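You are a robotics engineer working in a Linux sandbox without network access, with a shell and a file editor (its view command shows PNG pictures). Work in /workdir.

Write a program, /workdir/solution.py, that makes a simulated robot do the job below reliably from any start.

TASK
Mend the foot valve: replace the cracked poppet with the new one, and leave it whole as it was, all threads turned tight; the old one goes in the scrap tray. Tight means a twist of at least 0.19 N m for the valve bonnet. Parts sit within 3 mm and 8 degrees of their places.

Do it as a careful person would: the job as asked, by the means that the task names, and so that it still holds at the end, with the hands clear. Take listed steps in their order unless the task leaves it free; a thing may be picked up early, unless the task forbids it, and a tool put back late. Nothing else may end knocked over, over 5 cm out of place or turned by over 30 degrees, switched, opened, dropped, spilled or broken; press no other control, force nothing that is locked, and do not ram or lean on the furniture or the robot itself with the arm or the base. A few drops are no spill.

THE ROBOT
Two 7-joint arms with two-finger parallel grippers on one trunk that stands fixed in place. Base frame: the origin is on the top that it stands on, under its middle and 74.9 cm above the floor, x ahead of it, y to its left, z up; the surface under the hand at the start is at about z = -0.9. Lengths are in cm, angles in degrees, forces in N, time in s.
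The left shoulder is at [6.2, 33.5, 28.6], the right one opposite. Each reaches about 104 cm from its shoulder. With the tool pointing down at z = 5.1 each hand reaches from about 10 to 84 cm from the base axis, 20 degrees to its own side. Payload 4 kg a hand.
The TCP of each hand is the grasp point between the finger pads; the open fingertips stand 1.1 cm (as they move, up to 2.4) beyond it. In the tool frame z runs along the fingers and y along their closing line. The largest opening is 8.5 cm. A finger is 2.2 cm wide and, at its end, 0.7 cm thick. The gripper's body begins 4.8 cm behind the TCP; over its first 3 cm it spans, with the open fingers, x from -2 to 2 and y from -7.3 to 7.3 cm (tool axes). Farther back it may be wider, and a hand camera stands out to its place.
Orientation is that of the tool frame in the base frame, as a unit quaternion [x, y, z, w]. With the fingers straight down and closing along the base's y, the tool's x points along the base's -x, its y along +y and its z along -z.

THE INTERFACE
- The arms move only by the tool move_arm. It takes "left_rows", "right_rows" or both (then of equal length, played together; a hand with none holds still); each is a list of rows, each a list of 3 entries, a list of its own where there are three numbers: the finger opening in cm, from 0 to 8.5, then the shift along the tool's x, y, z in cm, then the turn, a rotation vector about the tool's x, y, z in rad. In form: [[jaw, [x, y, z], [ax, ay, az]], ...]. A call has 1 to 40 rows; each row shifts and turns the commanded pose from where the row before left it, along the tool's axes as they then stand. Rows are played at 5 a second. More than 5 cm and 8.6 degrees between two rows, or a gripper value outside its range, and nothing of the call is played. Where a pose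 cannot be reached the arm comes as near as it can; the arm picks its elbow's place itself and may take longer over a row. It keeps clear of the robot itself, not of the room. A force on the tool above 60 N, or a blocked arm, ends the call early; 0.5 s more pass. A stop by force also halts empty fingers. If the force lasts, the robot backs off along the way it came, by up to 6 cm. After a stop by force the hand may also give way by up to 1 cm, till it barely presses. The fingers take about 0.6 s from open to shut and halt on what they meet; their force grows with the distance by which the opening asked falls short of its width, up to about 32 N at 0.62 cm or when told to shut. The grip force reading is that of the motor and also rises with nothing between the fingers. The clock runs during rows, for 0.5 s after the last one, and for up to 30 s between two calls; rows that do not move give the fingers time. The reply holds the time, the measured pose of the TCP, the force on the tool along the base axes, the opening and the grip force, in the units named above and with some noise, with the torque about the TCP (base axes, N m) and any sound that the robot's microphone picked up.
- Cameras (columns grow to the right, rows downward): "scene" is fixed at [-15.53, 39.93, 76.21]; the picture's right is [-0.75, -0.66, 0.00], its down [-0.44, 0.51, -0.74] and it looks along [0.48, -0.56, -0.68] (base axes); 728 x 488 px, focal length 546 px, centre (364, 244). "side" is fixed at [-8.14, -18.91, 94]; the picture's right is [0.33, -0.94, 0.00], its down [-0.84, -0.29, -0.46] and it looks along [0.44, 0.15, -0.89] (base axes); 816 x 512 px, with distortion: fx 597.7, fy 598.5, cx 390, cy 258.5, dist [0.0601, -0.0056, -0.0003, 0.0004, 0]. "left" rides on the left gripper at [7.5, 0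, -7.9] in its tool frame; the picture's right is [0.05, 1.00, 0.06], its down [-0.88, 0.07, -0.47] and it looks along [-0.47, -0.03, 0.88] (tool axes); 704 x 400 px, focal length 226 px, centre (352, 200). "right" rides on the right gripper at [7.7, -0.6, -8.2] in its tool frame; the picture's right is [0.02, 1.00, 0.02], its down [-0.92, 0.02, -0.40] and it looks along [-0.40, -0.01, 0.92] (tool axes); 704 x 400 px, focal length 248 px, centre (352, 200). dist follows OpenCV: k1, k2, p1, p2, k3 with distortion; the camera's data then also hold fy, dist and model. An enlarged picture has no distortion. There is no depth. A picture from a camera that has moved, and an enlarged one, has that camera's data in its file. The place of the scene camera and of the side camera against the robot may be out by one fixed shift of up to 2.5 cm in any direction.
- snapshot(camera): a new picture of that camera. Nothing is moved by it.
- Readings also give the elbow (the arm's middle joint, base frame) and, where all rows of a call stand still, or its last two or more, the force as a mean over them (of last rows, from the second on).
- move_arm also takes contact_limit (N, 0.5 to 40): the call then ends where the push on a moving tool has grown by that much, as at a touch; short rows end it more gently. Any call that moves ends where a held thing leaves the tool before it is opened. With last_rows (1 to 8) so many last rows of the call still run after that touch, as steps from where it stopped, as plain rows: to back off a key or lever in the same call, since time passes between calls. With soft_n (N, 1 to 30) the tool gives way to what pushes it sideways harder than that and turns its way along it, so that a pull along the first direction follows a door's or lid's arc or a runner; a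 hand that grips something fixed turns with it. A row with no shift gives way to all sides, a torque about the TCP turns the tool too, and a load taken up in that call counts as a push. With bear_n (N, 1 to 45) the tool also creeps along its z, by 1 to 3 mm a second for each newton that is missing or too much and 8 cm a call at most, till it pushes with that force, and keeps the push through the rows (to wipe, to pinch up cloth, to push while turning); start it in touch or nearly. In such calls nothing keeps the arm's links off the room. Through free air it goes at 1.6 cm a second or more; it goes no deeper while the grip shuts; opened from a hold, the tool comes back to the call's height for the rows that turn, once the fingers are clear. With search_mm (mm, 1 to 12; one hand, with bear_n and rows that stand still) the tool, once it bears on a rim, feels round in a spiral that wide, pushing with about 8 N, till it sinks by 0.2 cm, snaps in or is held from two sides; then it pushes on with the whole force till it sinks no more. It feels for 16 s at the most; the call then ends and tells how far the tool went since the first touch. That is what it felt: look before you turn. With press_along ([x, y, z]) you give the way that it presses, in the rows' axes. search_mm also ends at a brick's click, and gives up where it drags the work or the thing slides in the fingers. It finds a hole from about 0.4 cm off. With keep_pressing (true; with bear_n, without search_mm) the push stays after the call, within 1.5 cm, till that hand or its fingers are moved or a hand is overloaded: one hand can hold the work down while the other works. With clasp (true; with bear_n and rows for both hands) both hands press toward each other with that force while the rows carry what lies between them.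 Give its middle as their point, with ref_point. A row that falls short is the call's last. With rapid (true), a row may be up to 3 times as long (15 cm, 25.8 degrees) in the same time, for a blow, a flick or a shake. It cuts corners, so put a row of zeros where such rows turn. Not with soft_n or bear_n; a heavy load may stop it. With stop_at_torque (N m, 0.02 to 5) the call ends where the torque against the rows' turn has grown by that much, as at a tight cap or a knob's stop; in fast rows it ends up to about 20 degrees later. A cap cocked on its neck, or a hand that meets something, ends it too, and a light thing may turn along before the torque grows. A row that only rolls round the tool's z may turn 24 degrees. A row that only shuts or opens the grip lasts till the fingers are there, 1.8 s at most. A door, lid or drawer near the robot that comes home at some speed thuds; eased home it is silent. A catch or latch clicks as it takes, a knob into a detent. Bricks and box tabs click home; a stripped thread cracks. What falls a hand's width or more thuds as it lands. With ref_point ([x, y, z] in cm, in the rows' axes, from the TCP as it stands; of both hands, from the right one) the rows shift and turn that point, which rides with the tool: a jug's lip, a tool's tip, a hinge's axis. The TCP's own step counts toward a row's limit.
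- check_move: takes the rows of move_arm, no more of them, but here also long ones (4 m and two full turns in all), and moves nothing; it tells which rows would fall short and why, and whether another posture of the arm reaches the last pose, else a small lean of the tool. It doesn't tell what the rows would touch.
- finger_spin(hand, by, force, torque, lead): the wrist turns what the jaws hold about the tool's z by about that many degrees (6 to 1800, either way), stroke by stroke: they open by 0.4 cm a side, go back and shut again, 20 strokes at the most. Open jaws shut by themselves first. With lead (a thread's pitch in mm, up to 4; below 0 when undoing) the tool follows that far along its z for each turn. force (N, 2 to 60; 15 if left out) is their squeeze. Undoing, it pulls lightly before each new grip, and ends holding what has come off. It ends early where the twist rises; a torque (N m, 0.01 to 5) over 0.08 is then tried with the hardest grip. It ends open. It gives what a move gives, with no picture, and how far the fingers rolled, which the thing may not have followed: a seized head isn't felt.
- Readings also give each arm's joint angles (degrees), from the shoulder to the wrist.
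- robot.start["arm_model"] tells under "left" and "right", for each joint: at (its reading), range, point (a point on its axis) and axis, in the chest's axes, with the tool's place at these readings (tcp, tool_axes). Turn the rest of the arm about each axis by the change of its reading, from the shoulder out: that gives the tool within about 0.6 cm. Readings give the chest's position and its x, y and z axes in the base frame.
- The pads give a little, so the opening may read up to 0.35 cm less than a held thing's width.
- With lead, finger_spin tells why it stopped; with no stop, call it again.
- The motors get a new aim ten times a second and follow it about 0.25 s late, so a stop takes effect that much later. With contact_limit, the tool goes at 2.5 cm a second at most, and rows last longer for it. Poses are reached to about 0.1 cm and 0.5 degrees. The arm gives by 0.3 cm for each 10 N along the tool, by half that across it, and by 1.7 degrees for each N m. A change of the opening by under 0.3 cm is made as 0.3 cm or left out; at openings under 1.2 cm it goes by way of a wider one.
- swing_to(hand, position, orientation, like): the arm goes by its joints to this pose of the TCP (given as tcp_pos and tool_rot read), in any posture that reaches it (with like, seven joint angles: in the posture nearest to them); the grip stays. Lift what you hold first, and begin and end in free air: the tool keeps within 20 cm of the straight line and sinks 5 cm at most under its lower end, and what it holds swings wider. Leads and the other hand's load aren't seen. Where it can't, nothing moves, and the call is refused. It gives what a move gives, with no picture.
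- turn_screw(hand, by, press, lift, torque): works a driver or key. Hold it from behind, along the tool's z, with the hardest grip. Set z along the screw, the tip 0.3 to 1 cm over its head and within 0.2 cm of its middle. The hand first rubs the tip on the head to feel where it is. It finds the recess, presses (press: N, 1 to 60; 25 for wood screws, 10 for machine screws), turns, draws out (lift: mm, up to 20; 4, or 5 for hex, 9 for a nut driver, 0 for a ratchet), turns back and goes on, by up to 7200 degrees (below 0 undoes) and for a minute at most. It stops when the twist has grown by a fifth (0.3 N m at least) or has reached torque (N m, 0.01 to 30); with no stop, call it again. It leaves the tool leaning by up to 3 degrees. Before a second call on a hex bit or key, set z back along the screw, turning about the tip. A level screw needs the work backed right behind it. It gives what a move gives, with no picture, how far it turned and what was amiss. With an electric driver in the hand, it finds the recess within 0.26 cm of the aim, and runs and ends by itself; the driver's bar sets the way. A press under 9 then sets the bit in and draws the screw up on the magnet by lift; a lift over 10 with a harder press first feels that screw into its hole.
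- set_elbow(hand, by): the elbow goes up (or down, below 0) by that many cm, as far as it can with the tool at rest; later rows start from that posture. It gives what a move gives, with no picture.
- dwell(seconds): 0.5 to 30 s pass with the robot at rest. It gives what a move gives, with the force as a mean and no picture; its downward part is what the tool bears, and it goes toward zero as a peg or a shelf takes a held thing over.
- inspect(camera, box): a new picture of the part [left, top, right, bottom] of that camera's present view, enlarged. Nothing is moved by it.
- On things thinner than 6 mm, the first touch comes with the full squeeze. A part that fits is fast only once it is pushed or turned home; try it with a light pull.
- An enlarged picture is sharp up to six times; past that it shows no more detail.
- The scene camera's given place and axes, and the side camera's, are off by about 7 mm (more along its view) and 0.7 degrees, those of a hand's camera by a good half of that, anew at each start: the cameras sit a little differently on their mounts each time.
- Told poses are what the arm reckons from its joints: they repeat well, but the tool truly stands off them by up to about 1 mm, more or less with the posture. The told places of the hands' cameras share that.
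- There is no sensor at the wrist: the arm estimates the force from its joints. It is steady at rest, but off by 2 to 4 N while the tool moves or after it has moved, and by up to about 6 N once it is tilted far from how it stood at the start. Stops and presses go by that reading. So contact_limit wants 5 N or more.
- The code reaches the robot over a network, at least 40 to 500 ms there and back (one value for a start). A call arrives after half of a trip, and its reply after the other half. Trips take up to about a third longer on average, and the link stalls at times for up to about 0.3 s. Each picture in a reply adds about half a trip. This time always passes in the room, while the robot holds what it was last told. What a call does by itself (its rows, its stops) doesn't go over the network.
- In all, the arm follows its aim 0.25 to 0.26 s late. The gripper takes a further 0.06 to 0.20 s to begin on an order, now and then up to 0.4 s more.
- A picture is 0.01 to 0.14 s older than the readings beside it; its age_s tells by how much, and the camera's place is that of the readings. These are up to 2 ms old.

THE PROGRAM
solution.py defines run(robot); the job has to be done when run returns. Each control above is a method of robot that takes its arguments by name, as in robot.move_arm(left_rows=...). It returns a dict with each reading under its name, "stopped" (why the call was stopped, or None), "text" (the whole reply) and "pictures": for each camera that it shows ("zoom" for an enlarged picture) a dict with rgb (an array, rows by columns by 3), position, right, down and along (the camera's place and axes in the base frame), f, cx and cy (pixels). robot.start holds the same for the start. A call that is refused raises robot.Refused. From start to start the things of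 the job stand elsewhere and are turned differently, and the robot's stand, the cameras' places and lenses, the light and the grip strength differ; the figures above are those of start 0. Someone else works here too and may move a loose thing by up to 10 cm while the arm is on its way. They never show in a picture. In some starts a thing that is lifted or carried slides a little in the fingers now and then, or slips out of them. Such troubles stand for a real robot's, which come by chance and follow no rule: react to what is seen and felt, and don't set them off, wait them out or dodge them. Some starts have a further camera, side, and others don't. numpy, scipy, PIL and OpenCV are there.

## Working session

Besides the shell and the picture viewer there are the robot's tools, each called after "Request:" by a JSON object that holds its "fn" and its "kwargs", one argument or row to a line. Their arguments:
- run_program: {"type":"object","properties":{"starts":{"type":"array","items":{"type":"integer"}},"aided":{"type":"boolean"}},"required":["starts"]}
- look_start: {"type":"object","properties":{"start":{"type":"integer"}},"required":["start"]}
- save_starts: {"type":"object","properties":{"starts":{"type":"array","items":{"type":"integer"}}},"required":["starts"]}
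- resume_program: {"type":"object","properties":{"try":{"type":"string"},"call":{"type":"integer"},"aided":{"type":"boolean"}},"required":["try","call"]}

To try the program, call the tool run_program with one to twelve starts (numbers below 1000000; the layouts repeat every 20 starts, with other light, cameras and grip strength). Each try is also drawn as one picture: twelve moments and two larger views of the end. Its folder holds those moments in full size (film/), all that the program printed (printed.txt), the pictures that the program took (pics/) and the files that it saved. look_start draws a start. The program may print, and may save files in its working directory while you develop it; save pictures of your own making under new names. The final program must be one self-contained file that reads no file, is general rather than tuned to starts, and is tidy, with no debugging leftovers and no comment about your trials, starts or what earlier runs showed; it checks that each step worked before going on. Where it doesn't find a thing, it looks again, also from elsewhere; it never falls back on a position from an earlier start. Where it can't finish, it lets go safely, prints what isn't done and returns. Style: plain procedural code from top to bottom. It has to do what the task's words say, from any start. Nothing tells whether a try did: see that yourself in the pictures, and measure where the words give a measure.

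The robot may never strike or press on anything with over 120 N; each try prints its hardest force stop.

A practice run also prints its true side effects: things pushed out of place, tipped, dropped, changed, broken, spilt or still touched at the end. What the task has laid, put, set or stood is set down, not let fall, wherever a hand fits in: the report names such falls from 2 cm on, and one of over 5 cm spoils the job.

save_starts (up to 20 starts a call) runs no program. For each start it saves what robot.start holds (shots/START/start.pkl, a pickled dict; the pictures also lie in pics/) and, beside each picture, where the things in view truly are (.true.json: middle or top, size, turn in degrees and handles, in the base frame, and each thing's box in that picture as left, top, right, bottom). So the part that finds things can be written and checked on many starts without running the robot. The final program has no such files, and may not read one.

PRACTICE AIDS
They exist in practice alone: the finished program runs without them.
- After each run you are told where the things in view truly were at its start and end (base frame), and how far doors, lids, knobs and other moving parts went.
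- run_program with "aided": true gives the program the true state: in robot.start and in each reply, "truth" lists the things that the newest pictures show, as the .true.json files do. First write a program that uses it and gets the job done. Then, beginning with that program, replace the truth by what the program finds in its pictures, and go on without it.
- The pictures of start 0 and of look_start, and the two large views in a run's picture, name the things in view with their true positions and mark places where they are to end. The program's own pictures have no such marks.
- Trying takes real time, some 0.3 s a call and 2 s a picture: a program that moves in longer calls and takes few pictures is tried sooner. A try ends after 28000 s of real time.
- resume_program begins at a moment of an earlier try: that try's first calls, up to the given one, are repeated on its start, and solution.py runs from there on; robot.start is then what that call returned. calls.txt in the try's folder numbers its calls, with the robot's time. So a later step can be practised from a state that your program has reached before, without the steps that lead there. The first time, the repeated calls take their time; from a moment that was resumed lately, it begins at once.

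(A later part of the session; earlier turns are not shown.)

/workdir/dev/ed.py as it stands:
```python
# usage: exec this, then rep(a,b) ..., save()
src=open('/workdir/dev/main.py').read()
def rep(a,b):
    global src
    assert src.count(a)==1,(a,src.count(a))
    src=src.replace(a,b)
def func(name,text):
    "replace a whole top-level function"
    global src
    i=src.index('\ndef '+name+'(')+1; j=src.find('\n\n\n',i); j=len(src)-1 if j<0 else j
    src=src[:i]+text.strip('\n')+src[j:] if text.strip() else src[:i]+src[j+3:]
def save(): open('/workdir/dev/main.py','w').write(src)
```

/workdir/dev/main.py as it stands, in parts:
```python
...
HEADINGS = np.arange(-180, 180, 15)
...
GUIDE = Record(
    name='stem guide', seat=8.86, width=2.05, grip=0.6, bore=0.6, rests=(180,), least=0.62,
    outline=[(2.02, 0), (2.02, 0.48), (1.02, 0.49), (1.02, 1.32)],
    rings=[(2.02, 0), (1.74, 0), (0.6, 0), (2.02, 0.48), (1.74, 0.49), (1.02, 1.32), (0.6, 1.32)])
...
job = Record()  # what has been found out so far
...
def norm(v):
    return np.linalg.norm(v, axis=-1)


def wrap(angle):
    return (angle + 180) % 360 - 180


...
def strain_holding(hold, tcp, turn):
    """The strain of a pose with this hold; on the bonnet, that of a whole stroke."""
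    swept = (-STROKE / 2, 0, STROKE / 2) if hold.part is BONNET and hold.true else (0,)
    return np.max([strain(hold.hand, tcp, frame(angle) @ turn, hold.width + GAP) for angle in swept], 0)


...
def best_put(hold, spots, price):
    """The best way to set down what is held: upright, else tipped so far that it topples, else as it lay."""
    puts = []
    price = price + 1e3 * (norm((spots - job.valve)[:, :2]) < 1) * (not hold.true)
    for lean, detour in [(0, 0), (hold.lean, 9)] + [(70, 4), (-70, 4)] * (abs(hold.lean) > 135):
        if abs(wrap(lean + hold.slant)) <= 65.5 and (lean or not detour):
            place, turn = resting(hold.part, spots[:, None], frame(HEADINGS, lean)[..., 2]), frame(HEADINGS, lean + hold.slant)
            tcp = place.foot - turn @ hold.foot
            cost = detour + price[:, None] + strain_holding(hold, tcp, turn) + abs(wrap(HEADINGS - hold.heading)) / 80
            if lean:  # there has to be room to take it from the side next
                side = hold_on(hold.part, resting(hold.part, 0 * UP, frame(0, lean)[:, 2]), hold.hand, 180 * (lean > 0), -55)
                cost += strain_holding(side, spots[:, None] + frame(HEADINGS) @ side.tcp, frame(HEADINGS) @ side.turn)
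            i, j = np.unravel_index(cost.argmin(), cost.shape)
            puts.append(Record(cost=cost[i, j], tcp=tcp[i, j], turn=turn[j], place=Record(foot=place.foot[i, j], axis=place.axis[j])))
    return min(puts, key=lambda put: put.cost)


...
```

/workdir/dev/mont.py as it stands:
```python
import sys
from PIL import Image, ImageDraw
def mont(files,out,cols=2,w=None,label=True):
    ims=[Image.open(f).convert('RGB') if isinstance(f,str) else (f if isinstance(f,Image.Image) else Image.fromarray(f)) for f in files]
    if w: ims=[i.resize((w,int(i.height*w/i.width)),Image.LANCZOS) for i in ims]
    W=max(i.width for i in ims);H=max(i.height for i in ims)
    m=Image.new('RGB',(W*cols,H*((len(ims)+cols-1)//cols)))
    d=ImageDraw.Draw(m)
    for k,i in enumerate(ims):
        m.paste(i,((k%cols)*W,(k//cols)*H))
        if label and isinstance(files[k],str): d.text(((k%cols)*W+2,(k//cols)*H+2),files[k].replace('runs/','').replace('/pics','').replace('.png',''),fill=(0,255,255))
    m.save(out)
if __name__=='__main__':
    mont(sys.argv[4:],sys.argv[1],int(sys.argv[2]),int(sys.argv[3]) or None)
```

Request:
{"fn": "run_program", "kwargs": {
  "starts": [400,401,402,403,404,405,406,407,408,409,410,411]
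}}

```text
start 400: the program ran to its end; ended at 747 s after 382 calls; force stops 0; side effects: none; picture: runs/035_start400/film.png
truly, at the start (base frame, cm): new poppet middle [31.7, 0.0, 2.5], turned 153.0 degrees; valve bonnet middle [23.5, -7.7, 8.6], turned -87.0 degrees; scrap tray top [19.9, 13.5, -0.5], turned -99.0 degrees; leaflet middle [48.5, -2.6, 12.7], turned -86.0 degrees; check valve carton middle [50.9, 35.7, 5.4], turned -116.0 degrees; poppet block middle [31.5, -22.1, 2.4], turned -98.0 degrees; scrap tray middle [19.9, 13.5, 0.6], turned -99.0 degrees; float arm carton middle [59.7, -42.6, 5.4], turned -25.0 degrees
truly, at the end (base frame, cm): new poppet middle [23.6, -7.7, 6.0], turned 150.0 degrees; valve bonnet middle [23.5, -7.7, 8.6], turned -78.0 degrees; cracked poppet middle [22.0, 12.1, 2.9], turned -86.0 degrees; scrap tray top [19.9, 13.5, -0.5], turned -99.0 degrees; coupling carton middle [35.5, -65.7, 9.8], turned -116.0 degrees; check valve carton middle [50.9, 35.7, 5.4], turned -116.0 degrees
The valve is mended.

start 401: the program ran to its end; ended at 796 s after 383 calls; force stops 0; side effects: none; picture: runs/035_start401/film.png
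truly, at the start (base frame, cm): new poppet middle [18.4, -15.2, 3.2], turned 137.0 degrees; valve bonnet middle [25.3, 2.3, 9.5], turned -86.0 degrees; scrap tray top [21.9, 19.3, 0.0], turned -100.0 degrees; leaflet middle [47.1, 6.3, 12.4], turned -89.0 degrees; poppet block middle [29.8, -12.5, 0.7], turned -99.0 degrees; float arm carton middle [62.8, -38.4, 10.1], turned -80.0 degrees; scrap tray middle [21.9, 19.3, 1.1], turned -100.0 degrees; check valve carton middle [55.2, 49.5, 5.2], turned -41.0 degrees
truly, at the end (base frame, cm): new poppet middle [25.3, 2.3, 6.7], turned 138.0 degrees; valve bonnet middle [25.3, 2.3, 9.5], turned -46.0 degrees; cracked poppet middle [22.0, 19.1, 3.6], turned -86.0 degrees; scrap tray top [21.9, 19.3, 0.0], turned -100.0 degrees; coupling carton middle [44.6, -60.0, 5.2], turned -118.0 degrees; leaflet middle [47.1, 6.3, 12.4], turned -89.0 degrees
The valve is mended.

start 402: the program ran to its end; ended at 908 s after 416 calls; force stops 0; side effects: none; picture: runs/035_start402/film.png
truly, at the start (base frame, cm): new poppet middle [19.4, 12.0, 4.0], turned 83.0 degrees; stem guide middle [22.9, 6.6, 9.4], turned -89.0 degrees; valve bonnet middle [22.9, 6.6, 9.4], turned -89.0 degrees; cracked poppet middle [22.9, 6.6, 6.7], turned -89.0 degrees; scrap tray top [18.6, 32.2, 0.1], turned -90.0 degrees; check valve carton middle [47.4, 42.6, 10.2], turned -147.0 degrees; leaflet middle [48.6, 0.6, 13.0], turned -89.0 degrees; poppet block middle [20.4, -13.1, 0.8], turned -88.0 degrees; scrap tray middle [18.6, 32.2, 1.2], turned -90.0 degrees; suction hose coil middle [31.0, 67.8, 3.6], turned -54.0 degrees
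truly, at the end (base frame, cm): new poppet middle [22.9, 6.6, 6.7], turned 83.0 degrees; valve bonnet middle [22.9, 6.6, 9.4], turned 29.0 degrees; cracked poppet middle [19.1, 31.0, 3.6], turned -88.0 degrees; scrap tray top [18.6, 32.2, 0.1], turned -90.0 degrees; coupling carton middle [31.5, -57.8, 6.1], turned -48.0 degrees; check valve carton middle [47.4, 42.6, 10.2], turned -147.0 degrees; float arm carton middle [55.3, -34.2, 6.1], turned -84.0 degrees
The valve is mended.

start 403: the program ran to its end; ended at 912 s after 402 calls; force stops 0; side effects: none; picture: runs/035_start403/film.png
truly, at the start (base frame, cm): new poppet middle [20.2, -11.1, 3.4], turned 72.0 degrees; stem guide middle [29.0, -8.7, 9.6], turned -96.0 degrees; valve bonnet middle [29.0, -8.7, 9.7], turned -96.0 degrees; scrap tray top [22.1, 10.0, 0.3], turned -95.0 degrees; leaflet middle [56.7, -14.9, 12.3], turned -92.0 degrees; poppet block middle [34.3, -33.7, 1.0], turned -121.0 degrees; check valve carton middle [65.6, 28.3, 6.1], turned -143.0 degrees; scrap tray middle [22.1, 10.0, 1.4], turned -95.0 degrees
truly, at the end (base frame, cm): new poppet middle [29.0, -8.7, 6.9], turned 72.0 degrees; stem guide middle [29.1, -8.7, 9.6], turned -97.0 degrees; valve bonnet middle [29.0, -8.7, 9.7], turned -64.0 degrees; cracked poppet middle [22.0, 10.1, 3.8], turned -99.0 degrees; scrap tray top [22.1, 10.0, 0.3], turned -95.0 degrees; coupling carton middle [31.2, -71.8, 6.1], turned -92.0 degrees; poppet block middle [34.3, -33.7, 1.0], turned -121.0 degrees; float arm carton middle [55.2, -54.5, 6.1], turned -62.0 degrees; suction hose coil middle [43.3, 51.9, 3.3], turned -108.0 degrees
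The valve is mended.

start 404: the program ran to its end; ended at 797 s after 394 calls; force stops 0; side effects: none; picture: runs/035_start404/film.png
truly, at the start (base frame, cm): new poppet middle [33.1, -16.7, 2.5], turned 139.0 degrees; stem guide middle [23.9, -9.4, 8.5], turned -93.0 degrees; valve bonnet middle [23.9, -9.4, 8.5], turned -93.0 degrees; scrap tray top [23.8, 13.5, -0.5], turned -134.0 degrees; leaflet middle [56.1, -14.4, 11.4], turned -102.0 degrees; poppet block middle [19.2, -30.3, 2.4], turned -121.0 degrees; float arm carton middle [50.7, -54.8, 9.3], turned -100.0 degrees; check valve carton middle [57.4, 33.2, 7.5], turned -63.0 degrees
truly, at the end (base frame, cm): new poppet middle [23.9, -9.5, 5.9], turned 138.0 degrees; stem guide middle [23.9, -9.5, 8.5], turned -92.0 degrees; valve bonnet middle [23.9, -9.4, 8.5], turned -78.0 degrees; cracked poppet middle [25.0, 14.1, 2.9], turned -93.0 degrees; scrap tray top [23.8, 13.5, -0.5], turned -134.0 degrees; float arm carton middle [50.7, -54.8, 9.3], turned -100.0 degrees; coupling carton middle [28.5, -70.6, 9.3], turned -128.0 degrees; check valve carton middle [57.4, 33.2, 7.5], turned -63.0 degrees; poppet block middle [19.2, -30.3, 2.4], turned -121.0 degrees; suction hose coil middle [36.6, 51.3, 2.8], turned -86.0 degrees
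The valve is mended.

start 405: the program ran to its end; ended at 786 s after 386 calls; force stops 0; side effects: none; picture: runs/035_start405/film.png
truly, at the start (base frame, cm): new poppet middle [39.5, -25.0, 3.0], turned 159.0 degrees; stem guide middle [27.2, -8.4, 9.3], turned -96.0 degrees; valve bonnet middle [27.2, -8.4, 9.3], turned -96.0 degrees; scrap tray top [20.4, 14.9, -0.2], turned -77.0 degrees; float arm carton middle [52.0, -49.4, 8.2], turned 41.0 degrees; poppet block middle [37.3, -18.6, 0.5], turned -63.0 degrees; leaflet middle [59.7, -6.4, 12.2], turned -109.0 degrees; scrap tray middle [20.4, 14.9, 0.9], turned -77.0 degrees; check valve carton middle [61.5, 30.6, 5.9], turned -111.0 degrees
truly, at the end (base frame, cm): new poppet middle [27.3, -8.3, 6.5], turned 163.0 degrees; stem guide middle [27.3, -8.3, 9.3], turned -106.0 degrees; valve bonnet middle [27.2, -8.4, 9.3], turned 14.0 degrees; cracked poppet middle [20.9, 14.9, 3.4], turned -96.0 degrees; scrap tray top [20.4, 14.9, -0.2], turned -77.0 degrees; coupling carton middle [27.9, -68.1, 10.4], turned -128.0 degrees; float arm carton middle [52.0, -49.4, 8.2], turned 41.0 degrees; check valve carton middle [61.5, 30.6, 5.9], turned -111.0 degrees; suction hose coil middle [43.0, 51.0, 2.9], turned -145.0 degrees
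The valve is mended.

start 406: the program ran to its end; ended at 758 s after 383 calls; force stops 0; side effects: none; picture: runs/035_start406/film.png
truly, at the start (base frame, cm): new poppet middle [4.6, 10.6, 2.8], turned 45.0 degrees; valve bonnet middle [14.3, 4.2, 8.8], turned -87.0 degrees; scrap tray top [28.0, 24.5, -0.2], turned -92.0 degrees; leaflet middle [48.0, 4.5, 11.7], turned -78.0 degrees; check valve carton middle [46.0, 45.4, 5.3], turned -116.0 degrees; scrap tray middle [28.0, 24.5, 0.9], turned -92.0 degrees; poppet block middle [21.4, -12.9, 0.4], turned -123.0 degrees
truly, at the end (base frame, cm): new poppet middle [14.3, 4.2, 6.1], turned 44.0 degrees; valve bonnet middle [14.3, 4.2, 8.8], turned -121.0 degrees; cracked poppet middle [29.9, 22.9, 3.2], turned -89.0 degrees; scrap tray top [28.0, 24.5, -0.2], turned -92.0 degrees; coupling carton middle [25.7, -57.5, 5.3], turned -138.0 degrees; check valve carton middle [46.0, 45.4, 5.3], turned -116.0 degrees; float arm carton middle [45.1, -32.7, 5.3], turned -104.0 degrees; scrap tray middle [28.0, 24.5, 0.9], turned -92.0 degrees; leaflet middle [48.0, 4.5, 11.7], turned -78.0 degrees
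The valve is mended.

start 407: the program ran to its end; ended at 1003 s after 459 calls; force stops 0; side effects: none; picture: runs/035_start407/film.png
truly, at the start (base frame, cm): new poppet middle [12.8, -20.5, 2.8], turned 47.0 degrees; stem guide middle [20.9, 2.6, 9.0], turned -84.0 degrees; valve bonnet middle [20.9, 2.6, 9.0], turned -84.0 degrees; scrap tray top [29.4, 24.1, -0.3], turned -90.0 degrees; leaflet middle [53.9, 11.3, 12.5], turned -90.0 degrees; scrap tray middle [29.4, 24.1, 0.9], turned -90.0 degrees; poppet block middle [25.6, -15.9, 0.4], turned -99.0 degrees; check valve carton middle [50.8, 45.7, 5.7], turned -94.0 degrees
truly, at the end (base frame, cm): new poppet middle [21.0, 2.6, 6.3], turned 47.0 degrees; stem guide middle [21.0, 2.6, 9.0], turned -84.0 degrees; valve bonnet middle [20.9, 2.6, 9.0], turned -67.0 degrees; cracked poppet middle [29.0, 24.0, 3.2], turned -84.0 degrees; scrap tray top [29.4, 24.1, -0.3], turned -90.0 degrees; coupling carton middle [35.9, -56.8, 5.7], turned -48.0 degrees; check valve carton middle [50.8, 45.7, 5.7], turned -94.0 degrees; leaflet middle [53.9, 11.3, 12.5], turned -90.0 degrees; scrap tray middle [29.4, 24.1, 0.9], turned -90.0 degrees
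The valve is mended.

start 408: the program ran to its end; ended at 826 s after 390 calls; force stops 0; side effects: none; picture: runs/035_start408/film.png
truly, at the start (base frame, cm): new poppet middle [33.4, -9.6, 2.5], turned 78.0 degrees; stem guide middle [24.4, -10.7, 8.4], turned -90.0 degrees; valve bonnet middle [24.4, -10.7, 8.4], turned -90.0 degrees; scrap tray top [21.4, 12.3, -0.5], turned -52.0 degrees; float arm carton middle [56.2, -53.5, 5.6], turned -115.0 degrees; check valve carton middle [53.2, 22.7, 5.6], turned -80.0 degrees; leaflet middle [50.3, -14.5, 12.3], turned -85.0 degrees; scrap tray middle [21.4, 12.3, 0.6], turned -52.0 degrees; poppet block middle [33.0, -19.6, 2.4], turned -95.0 degrees; coupling carton middle [38.5, -70.1, 5.6], turned -118.0 degrees
truly, at the end (base frame, cm): new poppet middle [24.4, -10.6, 5.8], turned 77.0 degrees; stem guide middle [24.3, -10.6, 8.4], turned -104.0 degrees; valve bonnet middle [24.4, -10.7, 8.4], turned -61.0 degrees; cracked poppet middle [22.2, 11.0, 2.9], turned -89.0 degrees; scrap tray top [21.4, 12.3, -0.5], turned -52.0 degrees; check valve carton middle [53.2, 22.7, 5.6], turned -80.0 degrees; coupling carton middle [38.5, -70.1, 5.6], turned -118.0 degrees; float arm carton middle [56.2, -53.5, 5.6], turned -115.0 degrees
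Trying again: the spacer has slipped out of the fingers
The valve is mended.

start 409: the program ran to its end; ended at 876 s after 382 calls; force stops 0; side effects: none; picture: runs/035_start409/film.png
truly, at the start (base frame, cm): new poppet middle [23.9, -22.9, 2.9], turned -103.0 degrees; stem guide middle [15.2, -26.3, 9.1], turned -94.0 degrees; valve bonnet middle [15.2, -26.3, 9.1], turned -94.0 degrees; cracked poppet middle [15.2, -26.3, 6.4], turned -94.0 degrees; scrap tray top [20.2, -5.0, -0.2], turned -93.0 degrees; check valve carton middle [49.4, 14.8, 5.5], turned -152.0 degrees; leaflet middle [46.3, -28.0, 13.0], turned -87.0 degrees; poppet block middle [26.2, -37.9, 2.8], turned -80.0 degrees; float arm carton middle [46.4, -67.8, 5.5], turned -104.0 degrees
truly, at the end (base frame, cm): new poppet middle [15.2, -26.3, 6.4], turned -99.0 degrees; stem guide middle [15.1, -26.2, 9.1], turned -94.0 degrees; valve bonnet middle [15.2, -26.3, 9.1], turned -67.0 degrees; cracked poppet middle [20.1, -4.9, 3.3], turned -94.0 degrees; scrap tray top [20.2, -5.0, -0.2], turned -93.0 degrees; leaflet middle [46.3, -28.0, 13.0], turned -87.0 degrees; suction hose coil middle [31.7, 34.3, 2.8], turned 31.0 degrees; poppet block middle [26.2, -37.9, 2.8], turned -80.0 degrees
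The valve is mended.

start 410: the program ran to its end; ended at 1029 s after 439 calls; force stops 0; side effects: none; picture: runs/035_start410/film.png
truly, at the start (base frame, cm): 
truly, at the end (base frame, cm): 
Trying again: the bonnet isn't where it was
The valve is mended.

start 411: the program ran to its end; ended at 789 s after 390 calls; force stops 0; side effects: none; picture: runs/035_start411/film.png
truly, at the start (base frame, cm): new poppet middle [33.4, -25.3, 2.7], turned -119.0 degrees; stem guide middle [25.3, -9.5, 9.0], turned -97.0 degrees; valve bonnet middle [25.3, -9.5, 9.0], turned -97.0 degrees; cracked poppet middle [25.3, -9.5, 6.3], turned -97.0 degrees; scrap tray top [28.9, 12.6, -0.5], turned -74.0 degrees; leaflet middle [52.3, -9.8, 13.3], turned -90.0 degrees; scrap tray middle [28.9, 12.6, 0.5], turned -74.0 degrees; poppet block middle [23.6, -25.4, 0.2], turned -116.0 degrees; check valve carton middle [61.9, 27.3, 9.5], turned -109.0 degrees
truly, at the end (base frame, cm): 
The valve is mended.
```

View /workdir/runs/035_start410/film.png

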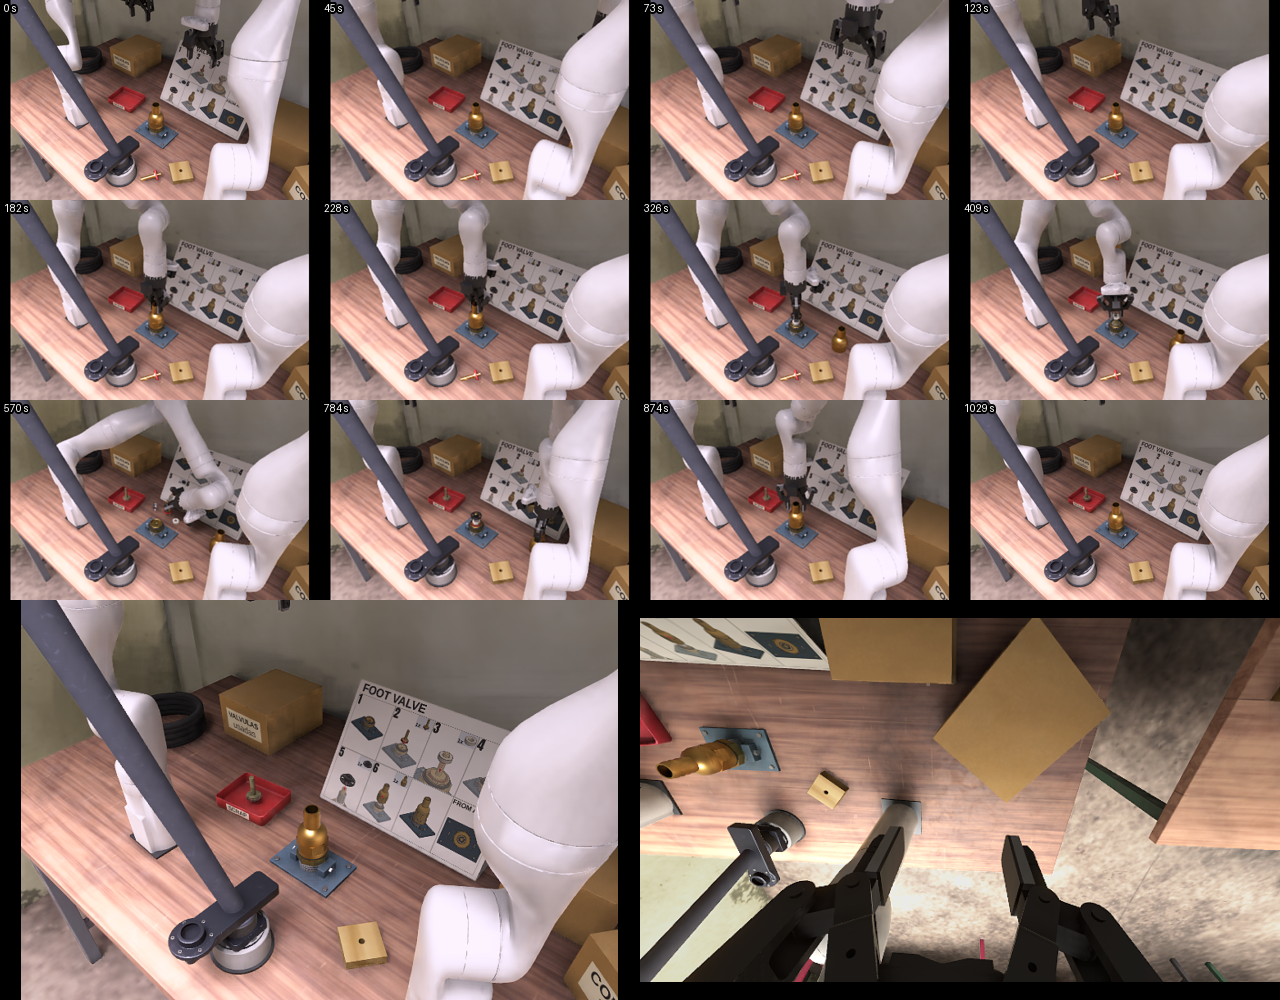

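View /workdir/runs/035_start411/film.png

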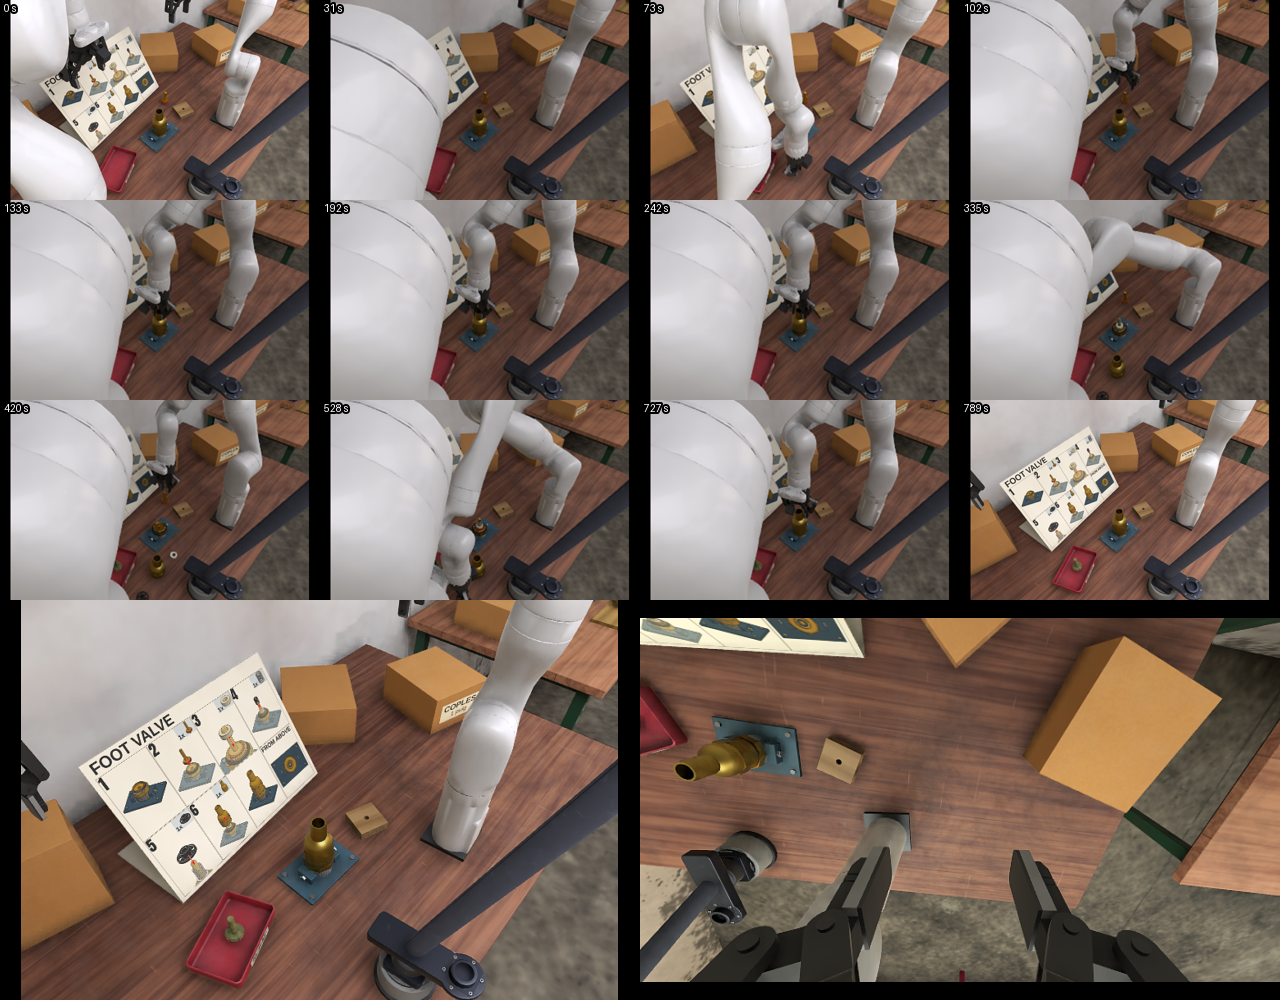

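```bash
cd /workdir; ls runs/035_start410 runs/035_start410/film; ls runs/035_start410/pics | tail -14; tail -32 runs/035_start410/calls.txt; cat runs/035_start410/printed.txt
```

```text
runs/035_start410:
calls.txt
film
film.png
pics
printed.txt
solution.py

runs/035_start410/film:
00_0s.png
01_45s.png
02_73s.png
03_123s.png
04_182s.png
05_228s.png
06_326s.png
07_409s.png
08_570s.png
09_784s.png
10_874s.png
11_1029s.png
425_zoom.json
425_zoom.png
428_zoom.json
428_zoom.png
477_zoom.json
477_zoom.png
480_zoom.json
480_zoom.png
485_left.json
485_left.png
488_left.json
488_left.png
489_zoom.json
489_zoom.png
408 937.5 s finger_spin
409 939.1 s move_arm
410 942.5 s move_arm
411 950.3 s finger_spin
412 951.9 s move_arm
413 955.2 s move_arm
414 963.1 s finger_spin
415 964.7 s move_arm
416 968.0 s move_arm
417 983.8 s finger_spin
418 985.4 s move_arm
419 986.8 s move_arm
420 999.5 s finger_spin
421 1001.1 s move_arm
422 1004.0 s move_arm
423 1004.7 s check_move
424 1006.5 s move_arm
425 1006.9 s inspect
426 1007.6 s check_move
427 1011.3 s move_arm
428 1011.7 s inspect
429 1012.7 s check_move
430 1017.4 s move_arm
431 1017.9 s check_move
432 1021.8 s move_arm
433 1022.2 s snapshot
434 1022.9 s check_move
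435 1025.3 s move_arm
436 1025.8 s snapshot
437 1026.4 s inspect
438 1027.3 s check_move
439 1029.1 s move_arm
Trying again: the bonnet isn't where it was
The valve is mended.
```

```bash
cd /workdir && ls runs/035_start408/pics/*zoom.png | tr '\n' ' '; F=$(ls runs/035_start408/pics/*zoom.png | tail -30 | head -24); python dev/mont.py /tmp/m.png 4 400 $F
```

```text
runs/035_start408/pics/016_zoom.png runs/035_start408/pics/018_zoom.png runs/035_start408/pics/029_zoom.png runs/035_start408/pics/031_zoom.png runs/035_start408/pics/066_zoom.png runs/035_start408/pics/070_zoom.png runs/035_start408/pics/077_zoom.png runs/035_start408/pics/078_zoom.png runs/035_start408/pics/079_zoom.png runs/035_start408/pics/085_zoom.png runs/035_start408/pics/088_zoom.png runs/035_start408/pics/092_zoom.png runs/035_start408/pics/185_zoom.png runs/035_start408/pics/188_zoom.png runs/035_start408/pics/193_zoom.png runs/035_start408/pics/207_zoom.png runs/035_start408/pics/211_zoom.png runs/035_start408/pics/224_zoom.png runs/035_start408/pics/229_zoom.png runs/035_start408/pics/243_zoom.png runs/035_start408/pics/244_zoom.png runs/035_start408/pics/248_zoom.png runs/035_start408/pics/253_zoom.png runs/035_start408/pics/257_zoom.png runs/035_start408/pics/273_zoom.png runs/035_start408/pics/278_zoom.png runs/035_start408/pics/294_zoom.png runs/035_start408/pics/298_zoom.png runs/035_start408/pics/314_zoom.png runs/035_start408/pics/318_zoom.png runs/035_start408/pics/333_zoom.png runs/035_start408/pics/338_zoom.png runs/035_start408/pics/351_zoom.png runs/035_start408/pics/355_zoom.png runs/035_start408/pics/370_zoom.png runs/035_start408/pics/373_zoom.png runs/035_start408/pics/428_zoom.png runs/035_start408/pics/431_zoom.png runs/035_start408/pics/438_zoom.png 
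```

View /tmp/m.png

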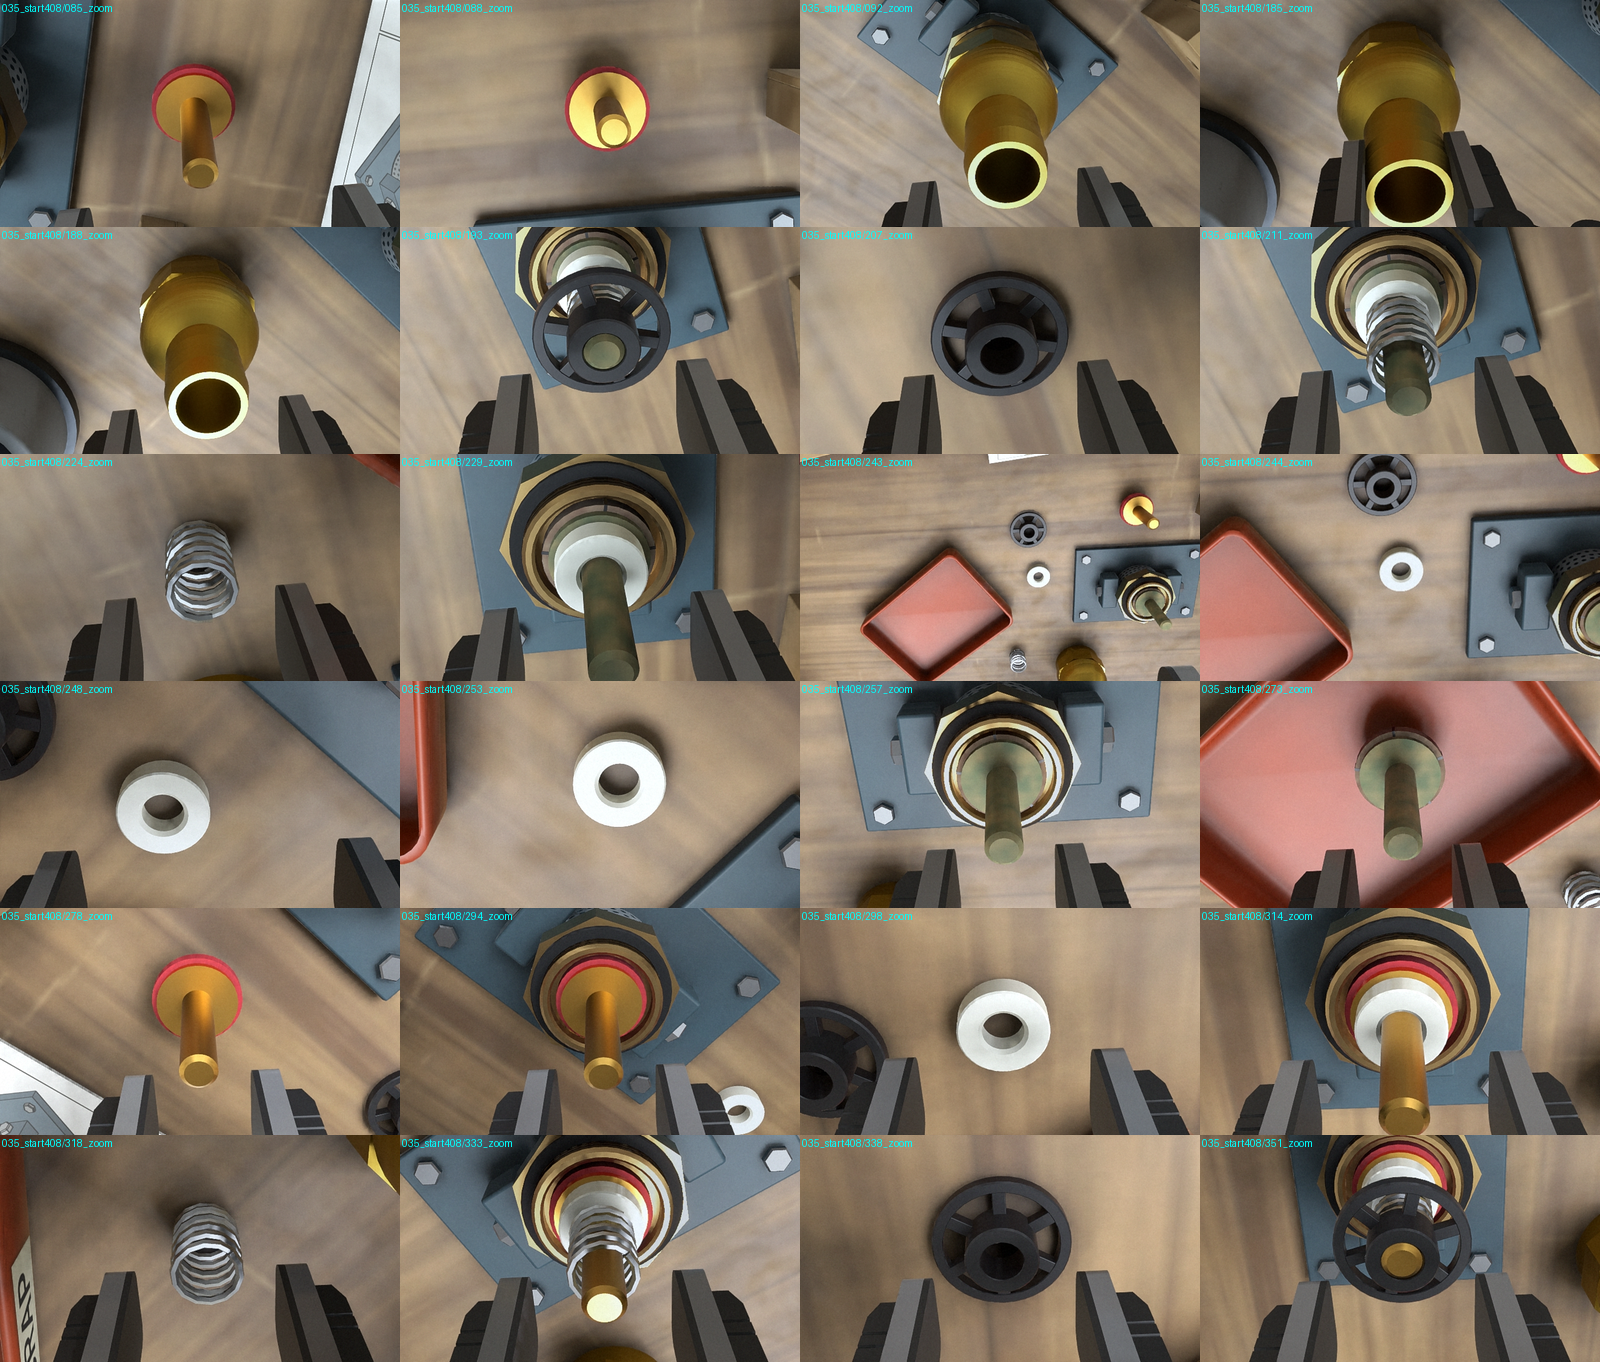

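```bash
cd /workdir && python - <<'E'
exec(open('/workdir/dev/ed.py').read())
rep('''    price = price + 1e3 * (norm((spots - job.valve)[:, :2]) < 1) * (not hold.true)
''','''    price = price + 1e3 * (norm((spots - job.valve)[:, :2]) < 1) * (not hold.true)
    turning = abs(wrap(HEADINGS - hold.heading)) / (20 if hold.part is GUIDE and hold.true else 80)  # its spokes stay as they were
''')
rep('''strain_holding(hold, tcp, turn) + abs(wrap(HEADINGS - hold.heading)) / 80''','''strain_holding(hold, tcp, turn) + turning''')
save()
E
cp dev/main.py solution.py && cp dev/main.py dev/main_036.py && python -c "import solution" && rm -rf __pycache__
```

```text
(no output)
```

Request:
{"fn": "run_program", "kwargs": {
  "starts": [412,413,414,415,416,417,418,419,420,421,422,423]
}}

```text
start 412: the program ran to its end; ended at 894 s after 439 calls; force stops 0; side effects: none; picture: runs/036_start412/film.png
truly, at the start (base frame, cm): new poppet middle [15.9, -5.2, 3.0], turned -90.0 degrees; stem guide middle [24.7, -7.8, 9.0], turned -89.0 degrees; valve bonnet middle [24.7, -7.8, 9.0], turned -89.0 degrees; scrap tray top [13.9, 12.2, -0.1], turned -70.0 degrees; float arm carton middle [60.4, -48.9, 5.4], turned -99.0 degrees; leaflet middle [51.1, -11.3, 13.7], turned -101.0 degrees; poppet block middle [32.9, -17.0, 0.6], turned -104.0 degrees
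truly, at the end (base frame, cm): new poppet middle [24.7, -7.8, 6.4], turned -161.0 degrees; stem guide middle [24.7, -7.8, 9.0], turned -89.0 degrees; valve bonnet middle [24.7, -7.8, 9.0], turned -128.0 degrees; cracked poppet middle [14.0, 12.0, 3.3], turned -89.0 degrees; scrap tray top [13.9, 12.2, -0.1], turned -70.0 degrees; check valve carton middle [54.2, 34.5, 5.4], turned -84.0 degrees; coupling carton middle [30.8, -71.0, 5.4], turned -114.0 degrees
Trying again: the new poppet has slipped out of the fingers
The valve is mended.

start 413: the program ran to its end; ended at 1022 s after 499 calls; force stops 0; side effects: none; picture: runs/036_start413/film.png
truly, at the start (base frame, cm): new poppet middle [10.4, 2.4, 3.4], turned 66.0 degrees; stem guide middle [19.5, 8.7, 9.6], turned -85.0 degrees; valve bonnet middle [19.5, 8.7, 9.6], turned -85.0 degrees; scrap tray top [22.2, 30.2, 0.3], turned -98.0 degrees; leaflet middle [49.2, 9.2, 13.4], turned -90.0 degrees; poppet block middle [20.3, -7.6, 3.3], turned 89.0 degrees; check valve carton middle [48.8, 48.1, 6.4], turned -111.0 degrees; float arm carton middle [52.9, -31.7, 11.0], turned -122.0 degrees; scrap tray middle [22.2, 30.2, 1.4], turned -98.0 degrees
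truly, at the end (base frame, cm): new poppet middle [19.5, 8.7, 6.9], turned 61.0 degrees; stem guide middle [19.4, 8.7, 9.6], turned -76.0 degrees; valve bonnet middle [19.5, 8.7, 9.6], turned -121.0 degrees; cracked poppet middle [22.0, 30.1, 3.8], turned -86.0 degrees; scrap tray top [22.2, 30.2, 0.3], turned -98.0 degrees; coupling carton middle [33.2, -54.5, 6.4], turned -66.0 degrees; float arm carton middle [52.9, -31.7, 11.0], turned -122.0 degrees; leaflet middle [49.2, 9.2, 13.4], turned -90.0 degrees; check valve carton middle [48.8, 48.1, 6.4], turned -111.0 degrees; scrap tray middle [22.2, 30.2, 1.4], turned -98.0 degrees
Trying again: the stem guide has slipped out of the fingers
Trying again: the bonnet has slipped out of the fingers
Trying again: the bonnet isn't where it was
The valve is mended.

start 414: the program ran to its end; ended at 830 s after 407 calls; force stops 0; side effects: none; picture: runs/036_start414/film.png
truly, at the start (base frame, cm): new poppet middle [12.4, -26.7, 2.7], turned -165.0 degrees; stem guide middle [25.4, -3.8, 8.9], turned -94.0 degrees; valve bonnet middle [25.4, -3.8, 8.9], turned -94.0 degrees; scrap tray top [27.6, 20.4, -0.3], turned -100.0 degrees; leaflet middle [50.6, -2.2, 12.5], turned -89.0 degrees; float arm carton middle [52.0, -38.6, 5.6], turned -76.0 degrees; scrap tray middle [27.6, 20.4, 0.8], turned -100.0 degrees; check valve carton middle [58.2, 37.3, 5.6], turned -57.0 degrees; poppet block middle [19.8, -18.5, 0.3], turned -75.0 degrees
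truly, at the end (base frame, cm): 
The valve is mended.

start 415: the program ran to its end; ended at 851 s after 391 calls; force stops 0; side effects: none; picture: runs/036_start415/film.png
truly, at the start (base frame, cm): new poppet middle [17.9, -6.3, 3.5], turned -144.0 degrees; stem guide middle [18.2, -13.2, 8.9], turned -84.0 degrees; valve bonnet middle [18.2, -13.2, 9.0], turned -84.0 degrees; scrap tray top [20.3, 10.9, -0.4], turned -90.0 degrees; float arm carton middle [47.8, -52.7, 9.7], turned -30.0 degrees; leaflet middle [49.5, -10.0, 13.4], turned -91.0 degrees; check valve carton middle [42.9, 27.5, 9.7], turned -83.0 degrees; coupling carton middle [30.1, -77.0, 8.1], turned 150.0 degrees
truly, at the end (base frame, cm): new poppet middle [18.2, -13.1, 6.2], turned -142.0 degrees; stem guide middle [18.2, -13.1, 8.9], turned -85.0 degrees; valve bonnet middle [18.2, -13.2, 9.0], turned -108.0 degrees; cracked poppet middle [20.0, 10.9, 3.1], turned -84.0 degrees; scrap tray top [20.3, 10.9, -0.4], turned -90.0 degrees; check valve carton middle [42.9, 27.5, 9.7], turned -83.0 degrees; float arm carton middle [47.8, -52.7, 9.7], turned -30.0 degrees; coupling carton middle [30.1, -77.0, 8.1], turned 150.0 degrees; suction hose coil middle [28.0, 49.0, 3.1], turned 71.0 degrees; poppet block middle [22.9, -29.0, 0.3], turned -41.0 degrees
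Trying again: the bonnet isn't where it was
The valve is mended.

start 416: the program ran to its end; ended at 925 s after 387 calls; force stops 0; side effects: none; picture: runs/036_start416/film.png
truly, at the start (base frame, cm): 
truly, at the end (base frame, cm): 
The valve is mended.

start 417: the program ran to its end; ended at 824 s after 394 calls; force stops 0; side effects: none; picture: runs/036_start417/film.png
truly, at the start (base frame, cm): 
truly, at the end (base frame, cm): new poppet middle [23.4, 5.8, 5.9], turned -70.0 degrees; stem guide middle [23.4, 5.9, 8.5], turned -79.0 degrees; valve bonnet middle [23.4, 5.8, 8.5], turned -44.0 degrees; cracked poppet middle [21.9, 26.0, 2.9], turned -85.0 degrees; scrap tray top [21.4, 26.0, -0.5], turned -76.0 degrees; coupling carton middle [44.7, -58.3, 4.9], turned -89.0 degrees; leaflet middle [47.4, 14.0, 11.4], turned -83.0 degrees; check valve carton middle [49.1, 53.1, 8.2], turned 171.0 degrees
The valve is mended.

start 418: the program ran to its end; ended at 932 s after 423 calls; force stops 0; side effects: none; picture: runs/036_start418/film.png
truly, at the start (base frame, cm): new poppet middle [11.2, -17.3, 2.7], turned 72.0 degrees; valve bonnet middle [26.4, -6.8, 8.6], turned -85.0 degrees; scrap tray top [20.0, 16.2, -0.3], turned -107.0 degrees; leaflet middle [57.4, -7.5, 13.4], turned -78.0 degrees; poppet block middle [37.4, -18.5, 0.4], turned -173.0 degrees; scrap tray middle [20.0, 16.2, 0.8], turned -107.0 degrees; check valve carton middle [50.2, 31.7, 5.6], turned 100.0 degrees; float arm carton middle [60.7, -42.9, 5.6], turned -82.0 degrees
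truly, at the end (base frame, cm): new poppet middle [26.4, -6.8, 6.0], turned 75.0 degrees; valve bonnet middle [26.4, -6.8, 8.6], turned -112.0 degrees; cracked poppet middle [19.9, 15.9, 3.1], turned -84.0 degrees; scrap tray top [20.0, 16.2, -0.3], turned -107.0 degrees; check valve carton middle [50.2, 31.7, 5.6], turned 100.0 degrees; coupling carton middle [44.3, -66.2, 8.7], turned 114.0 degrees
Trying again: the spacer isn't where it was
The valve is mended.

start 419: the program ran to its end; ended at 740 s after 380 calls; force stops 0; side effects: none; picture: runs/036_start419/film.png
truly, at the start (base frame, cm): new poppet middle [22.5, -15.1, 2.7], turned -39.0 degrees; stem guide middle [27.2, -3.5, 9.0], turned -85.0 degrees; valve bonnet middle [27.2, -3.5, 9.0], turned -85.0 degrees; scrap tray top [19.1, 14.2, -0.5], turned -72.0 degrees; poppet block middle [46.0, -16.2, 0.2], turned -53.0 degrees; leaflet middle [62.7, -1.1, 13.3], turned -85.0 degrees; float arm carton middle [58.4, -39.4, 5.1], turned -64.0 degrees; scrap tray middle [19.1, 14.2, 0.7], turned -72.0 degrees; check valve carton middle [50.5, 42.0, 10.6], turned -133.0 degrees
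truly, at the end (base frame, cm): new poppet middle [27.1, -3.5, 6.2], turned -39.0 degrees; stem guide middle [27.2, -3.5, 9.0], turned -4.0 degrees; valve bonnet middle [27.2, -3.5, 9.0], turned 52.0 degrees; cracked poppet middle [19.1, 14.1, 3.1], turned -81.0 degrees; scrap tray top [19.1, 14.2, -0.5], turned -72.0 degrees; check valve carton middle [50.5, 42.0, 10.6], turned -133.0 degrees; coupling carton middle [37.8, -66.9, 5.1], turned -112.0 degrees
The valve is mended.

start 420: the program ran to its end; ended at 816 s after 362 calls; force stops 0; side effects: none; picture: runs/036_start420/film.png
truly, at the start (base frame, cm): new poppet middle [31.7, 0.0, 2.5], turned 153.0 degrees; stem guide middle [23.5, -7.7, 8.6], turned -87.0 degrees; valve bonnet middle [23.5, -7.7, 8.6], turned -87.0 degrees; cracked poppet middle [23.5, -7.7, 6.0], turned -87.0 degrees; scrap tray top [19.9, 13.5, -0.5], turned -99.0 degrees; poppet block middle [31.5, -22.1, 2.4], turned -97.0 degrees; leaflet middle [48.5, -2.6, 12.7], turned -86.0 degrees; scrap tray middle [19.9, 13.5, 0.6], turned -99.0 degrees; float arm carton middle [59.8, -42.6, 5.4], turned -25.0 degrees; check valve carton middle [50.9, 35.7, 5.4], turned -116.0 degrees
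truly, at the end (base frame, cm): new poppet middle [23.6, -7.7, 6.0], turned 144.0 degrees; stem guide middle [23.6, -7.7, 8.6], turned -90.0 degrees; valve bonnet middle [23.5, -7.7, 8.6], turned -62.0 degrees; cracked poppet middle [20.1, 14.0, 2.9], turned -84.0 degrees; scrap tray top [19.9, 13.5, -0.5], turned -99.0 degrees; coupling carton middle [35.6, -65.7, 9.8], turned -116.0 degrees; check valve carton middle [50.9, 35.7, 5.4], turned -116.0 degrees
The valve is mended.

start 421: the program ran to its end; ended at 845 s after 404 calls; force stops 0; side effects: none; picture: runs/036_start421/film.png
truly, at the start (base frame, cm): new poppet middle [18.4, -15.2, 3.2], turned 137.0 degrees; stem guide middle [25.3, 2.3, 9.5], turned -86.0 degrees; valve bonnet middle [25.3, 2.3, 9.5], turned -86.0 degrees; cracked poppet middle [25.3, 2.3, 6.7], turned -86.0 degrees; scrap tray top [21.9, 19.3, 0.0], turned -100.0 degrees; leaflet middle [47.1, 6.3, 12.4], turned -89.0 degrees; check valve carton middle [55.2, 49.5, 5.2], turned -41.0 degrees; poppet block middle [29.8, -12.5, 0.7], turned -99.0 degrees; scrap tray middle [21.9, 19.3, 1.1], turned -100.0 degrees
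truly, at the end (base frame, cm): new poppet middle [25.3, 2.2, 6.7], turned 137.0 degrees; stem guide middle [25.3, 2.2, 9.5], turned -87.0 degrees; valve bonnet middle [25.3, 2.3, 9.5], turned -45.0 degrees; cracked poppet middle [22.0, 19.0, 3.6], turned -85.0 degrees; scrap tray top [21.9, 19.3, 0.0], turned -100.0 degrees; coupling carton middle [44.6, -60.0, 5.2], turned -118.0 degrees; leaflet middle [47.1, 6.3, 12.4], turned -89.0 degrees
Trying again: the spacer isn't where it was
The valve is mended.

start 422: the program ran to its end; ended at 954 s after 402 calls; force stops 0; side effects: none; picture: runs/036_start422/film.png
truly, at the start (base frame, cm): new poppet middle [19.4, 12.0, 4.0], turned 83.0 degrees; stem guide middle [22.9, 6.6, 9.4], turned -89.0 degrees; valve bonnet middle [22.9, 6.6, 9.4], turned -89.0 degrees; cracked poppet middle [22.9, 6.6, 6.7], turned -89.0 degrees; scrap tray top [18.6, 32.2, 0.1], turned -90.0 degrees; leaflet middle [48.6, 0.6, 13.0], turned -89.0 degrees; check valve carton middle [47.4, 42.6, 10.2], turned -147.0 degrees; poppet block middle [20.4, -13.1, 0.8], turned -88.0 degrees; suction hose coil middle [31.0, 67.8, 3.6], turned -54.0 degrees; float arm carton middle [55.3, -34.2, 6.1], turned -84.0 degrees; scrap tray middle [18.6, 32.2, 1.2], turned -90.0 degrees
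truly, at the end (base frame, cm): new poppet middle [22.8, 6.6, 6.7], turned 83.0 degrees; stem guide middle [22.8, 6.6, 9.4], turned -89.0 degrees; valve bonnet middle [22.9, 6.6, 9.4], turned -105.0 degrees; cracked poppet middle [19.1, 30.0, 3.6], turned -89.0 degrees; scrap tray top [18.6, 32.2, 0.1], turned -90.0 degrees; coupling carton middle [31.5, -57.8, 6.1], turned -48.0 degrees; check valve carton middle [47.4, 42.6, 10.2], turned -147.0 degrees; float arm carton middle [55.3, -34.2, 6.1], turned -84.0 degrees
The valve is mended.

start 423: the program ran to its end; ended at 866 s after 411 calls; force stops 0; side effects: none; picture: runs/036_start423/film.png
truly, at the start (base frame, cm): new poppet middle [20.2, -11.1, 3.4], turned 72.0 degrees; stem guide middle [29.0, -8.7, 9.6], turned -96.0 degrees; valve bonnet middle [29.0, -8.7, 9.7], turned -96.0 degrees; scrap tray top [22.1, 10.0, 0.3], turned -95.0 degrees; leaflet middle [56.7, -14.8, 12.3], turned -92.0 degrees; scrap tray middle [22.1, 10.0, 1.4], turned -95.0 degrees; poppet block middle [34.3, -33.7, 1.0], turned -121.0 degrees
truly, at the end (base frame, cm): new poppet middle [29.0, -8.7, 6.9], turned 71.0 degrees; stem guide middle [29.0, -8.8, 9.6], turned -94.0 degrees; valve bonnet middle [29.0, -8.7, 9.7], turned -65.0 degrees; cracked poppet middle [22.1, 10.0, 3.8], turned -96.0 degrees; scrap tray top [22.1, 10.0, 0.3], turned -95.0 degrees; coupling carton middle [31.2, -71.8, 6.1], turned -92.0 degrees; poppet block middle [34.3, -33.7, 1.0], turned -121.0 degrees; float arm carton middle [55.2, -54.5, 6.1], turned -62.0 degrees; suction hose coil middle [43.3, 51.9, 3.3], turned -108.0 degrees
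The valve is mended.
```

```bash
cd /workdir
F=""; for s in 414 416 417; do d=runs/036_start$s; F="$F $(ls $d/film/*.png | tail -1) $(ls $d/pics/*zoom.png | tail -14 | sed -n '2p;4p;6p;8p;12p;13p;14p')"; done; python dev/mont.py /tmp/m.png 4 400 $F
python dev/mont.py /tmp/m2.png 6 270 $(ls runs/036_start419/pics/*zoom.png | tail -24)
```

```text
(no output)
```

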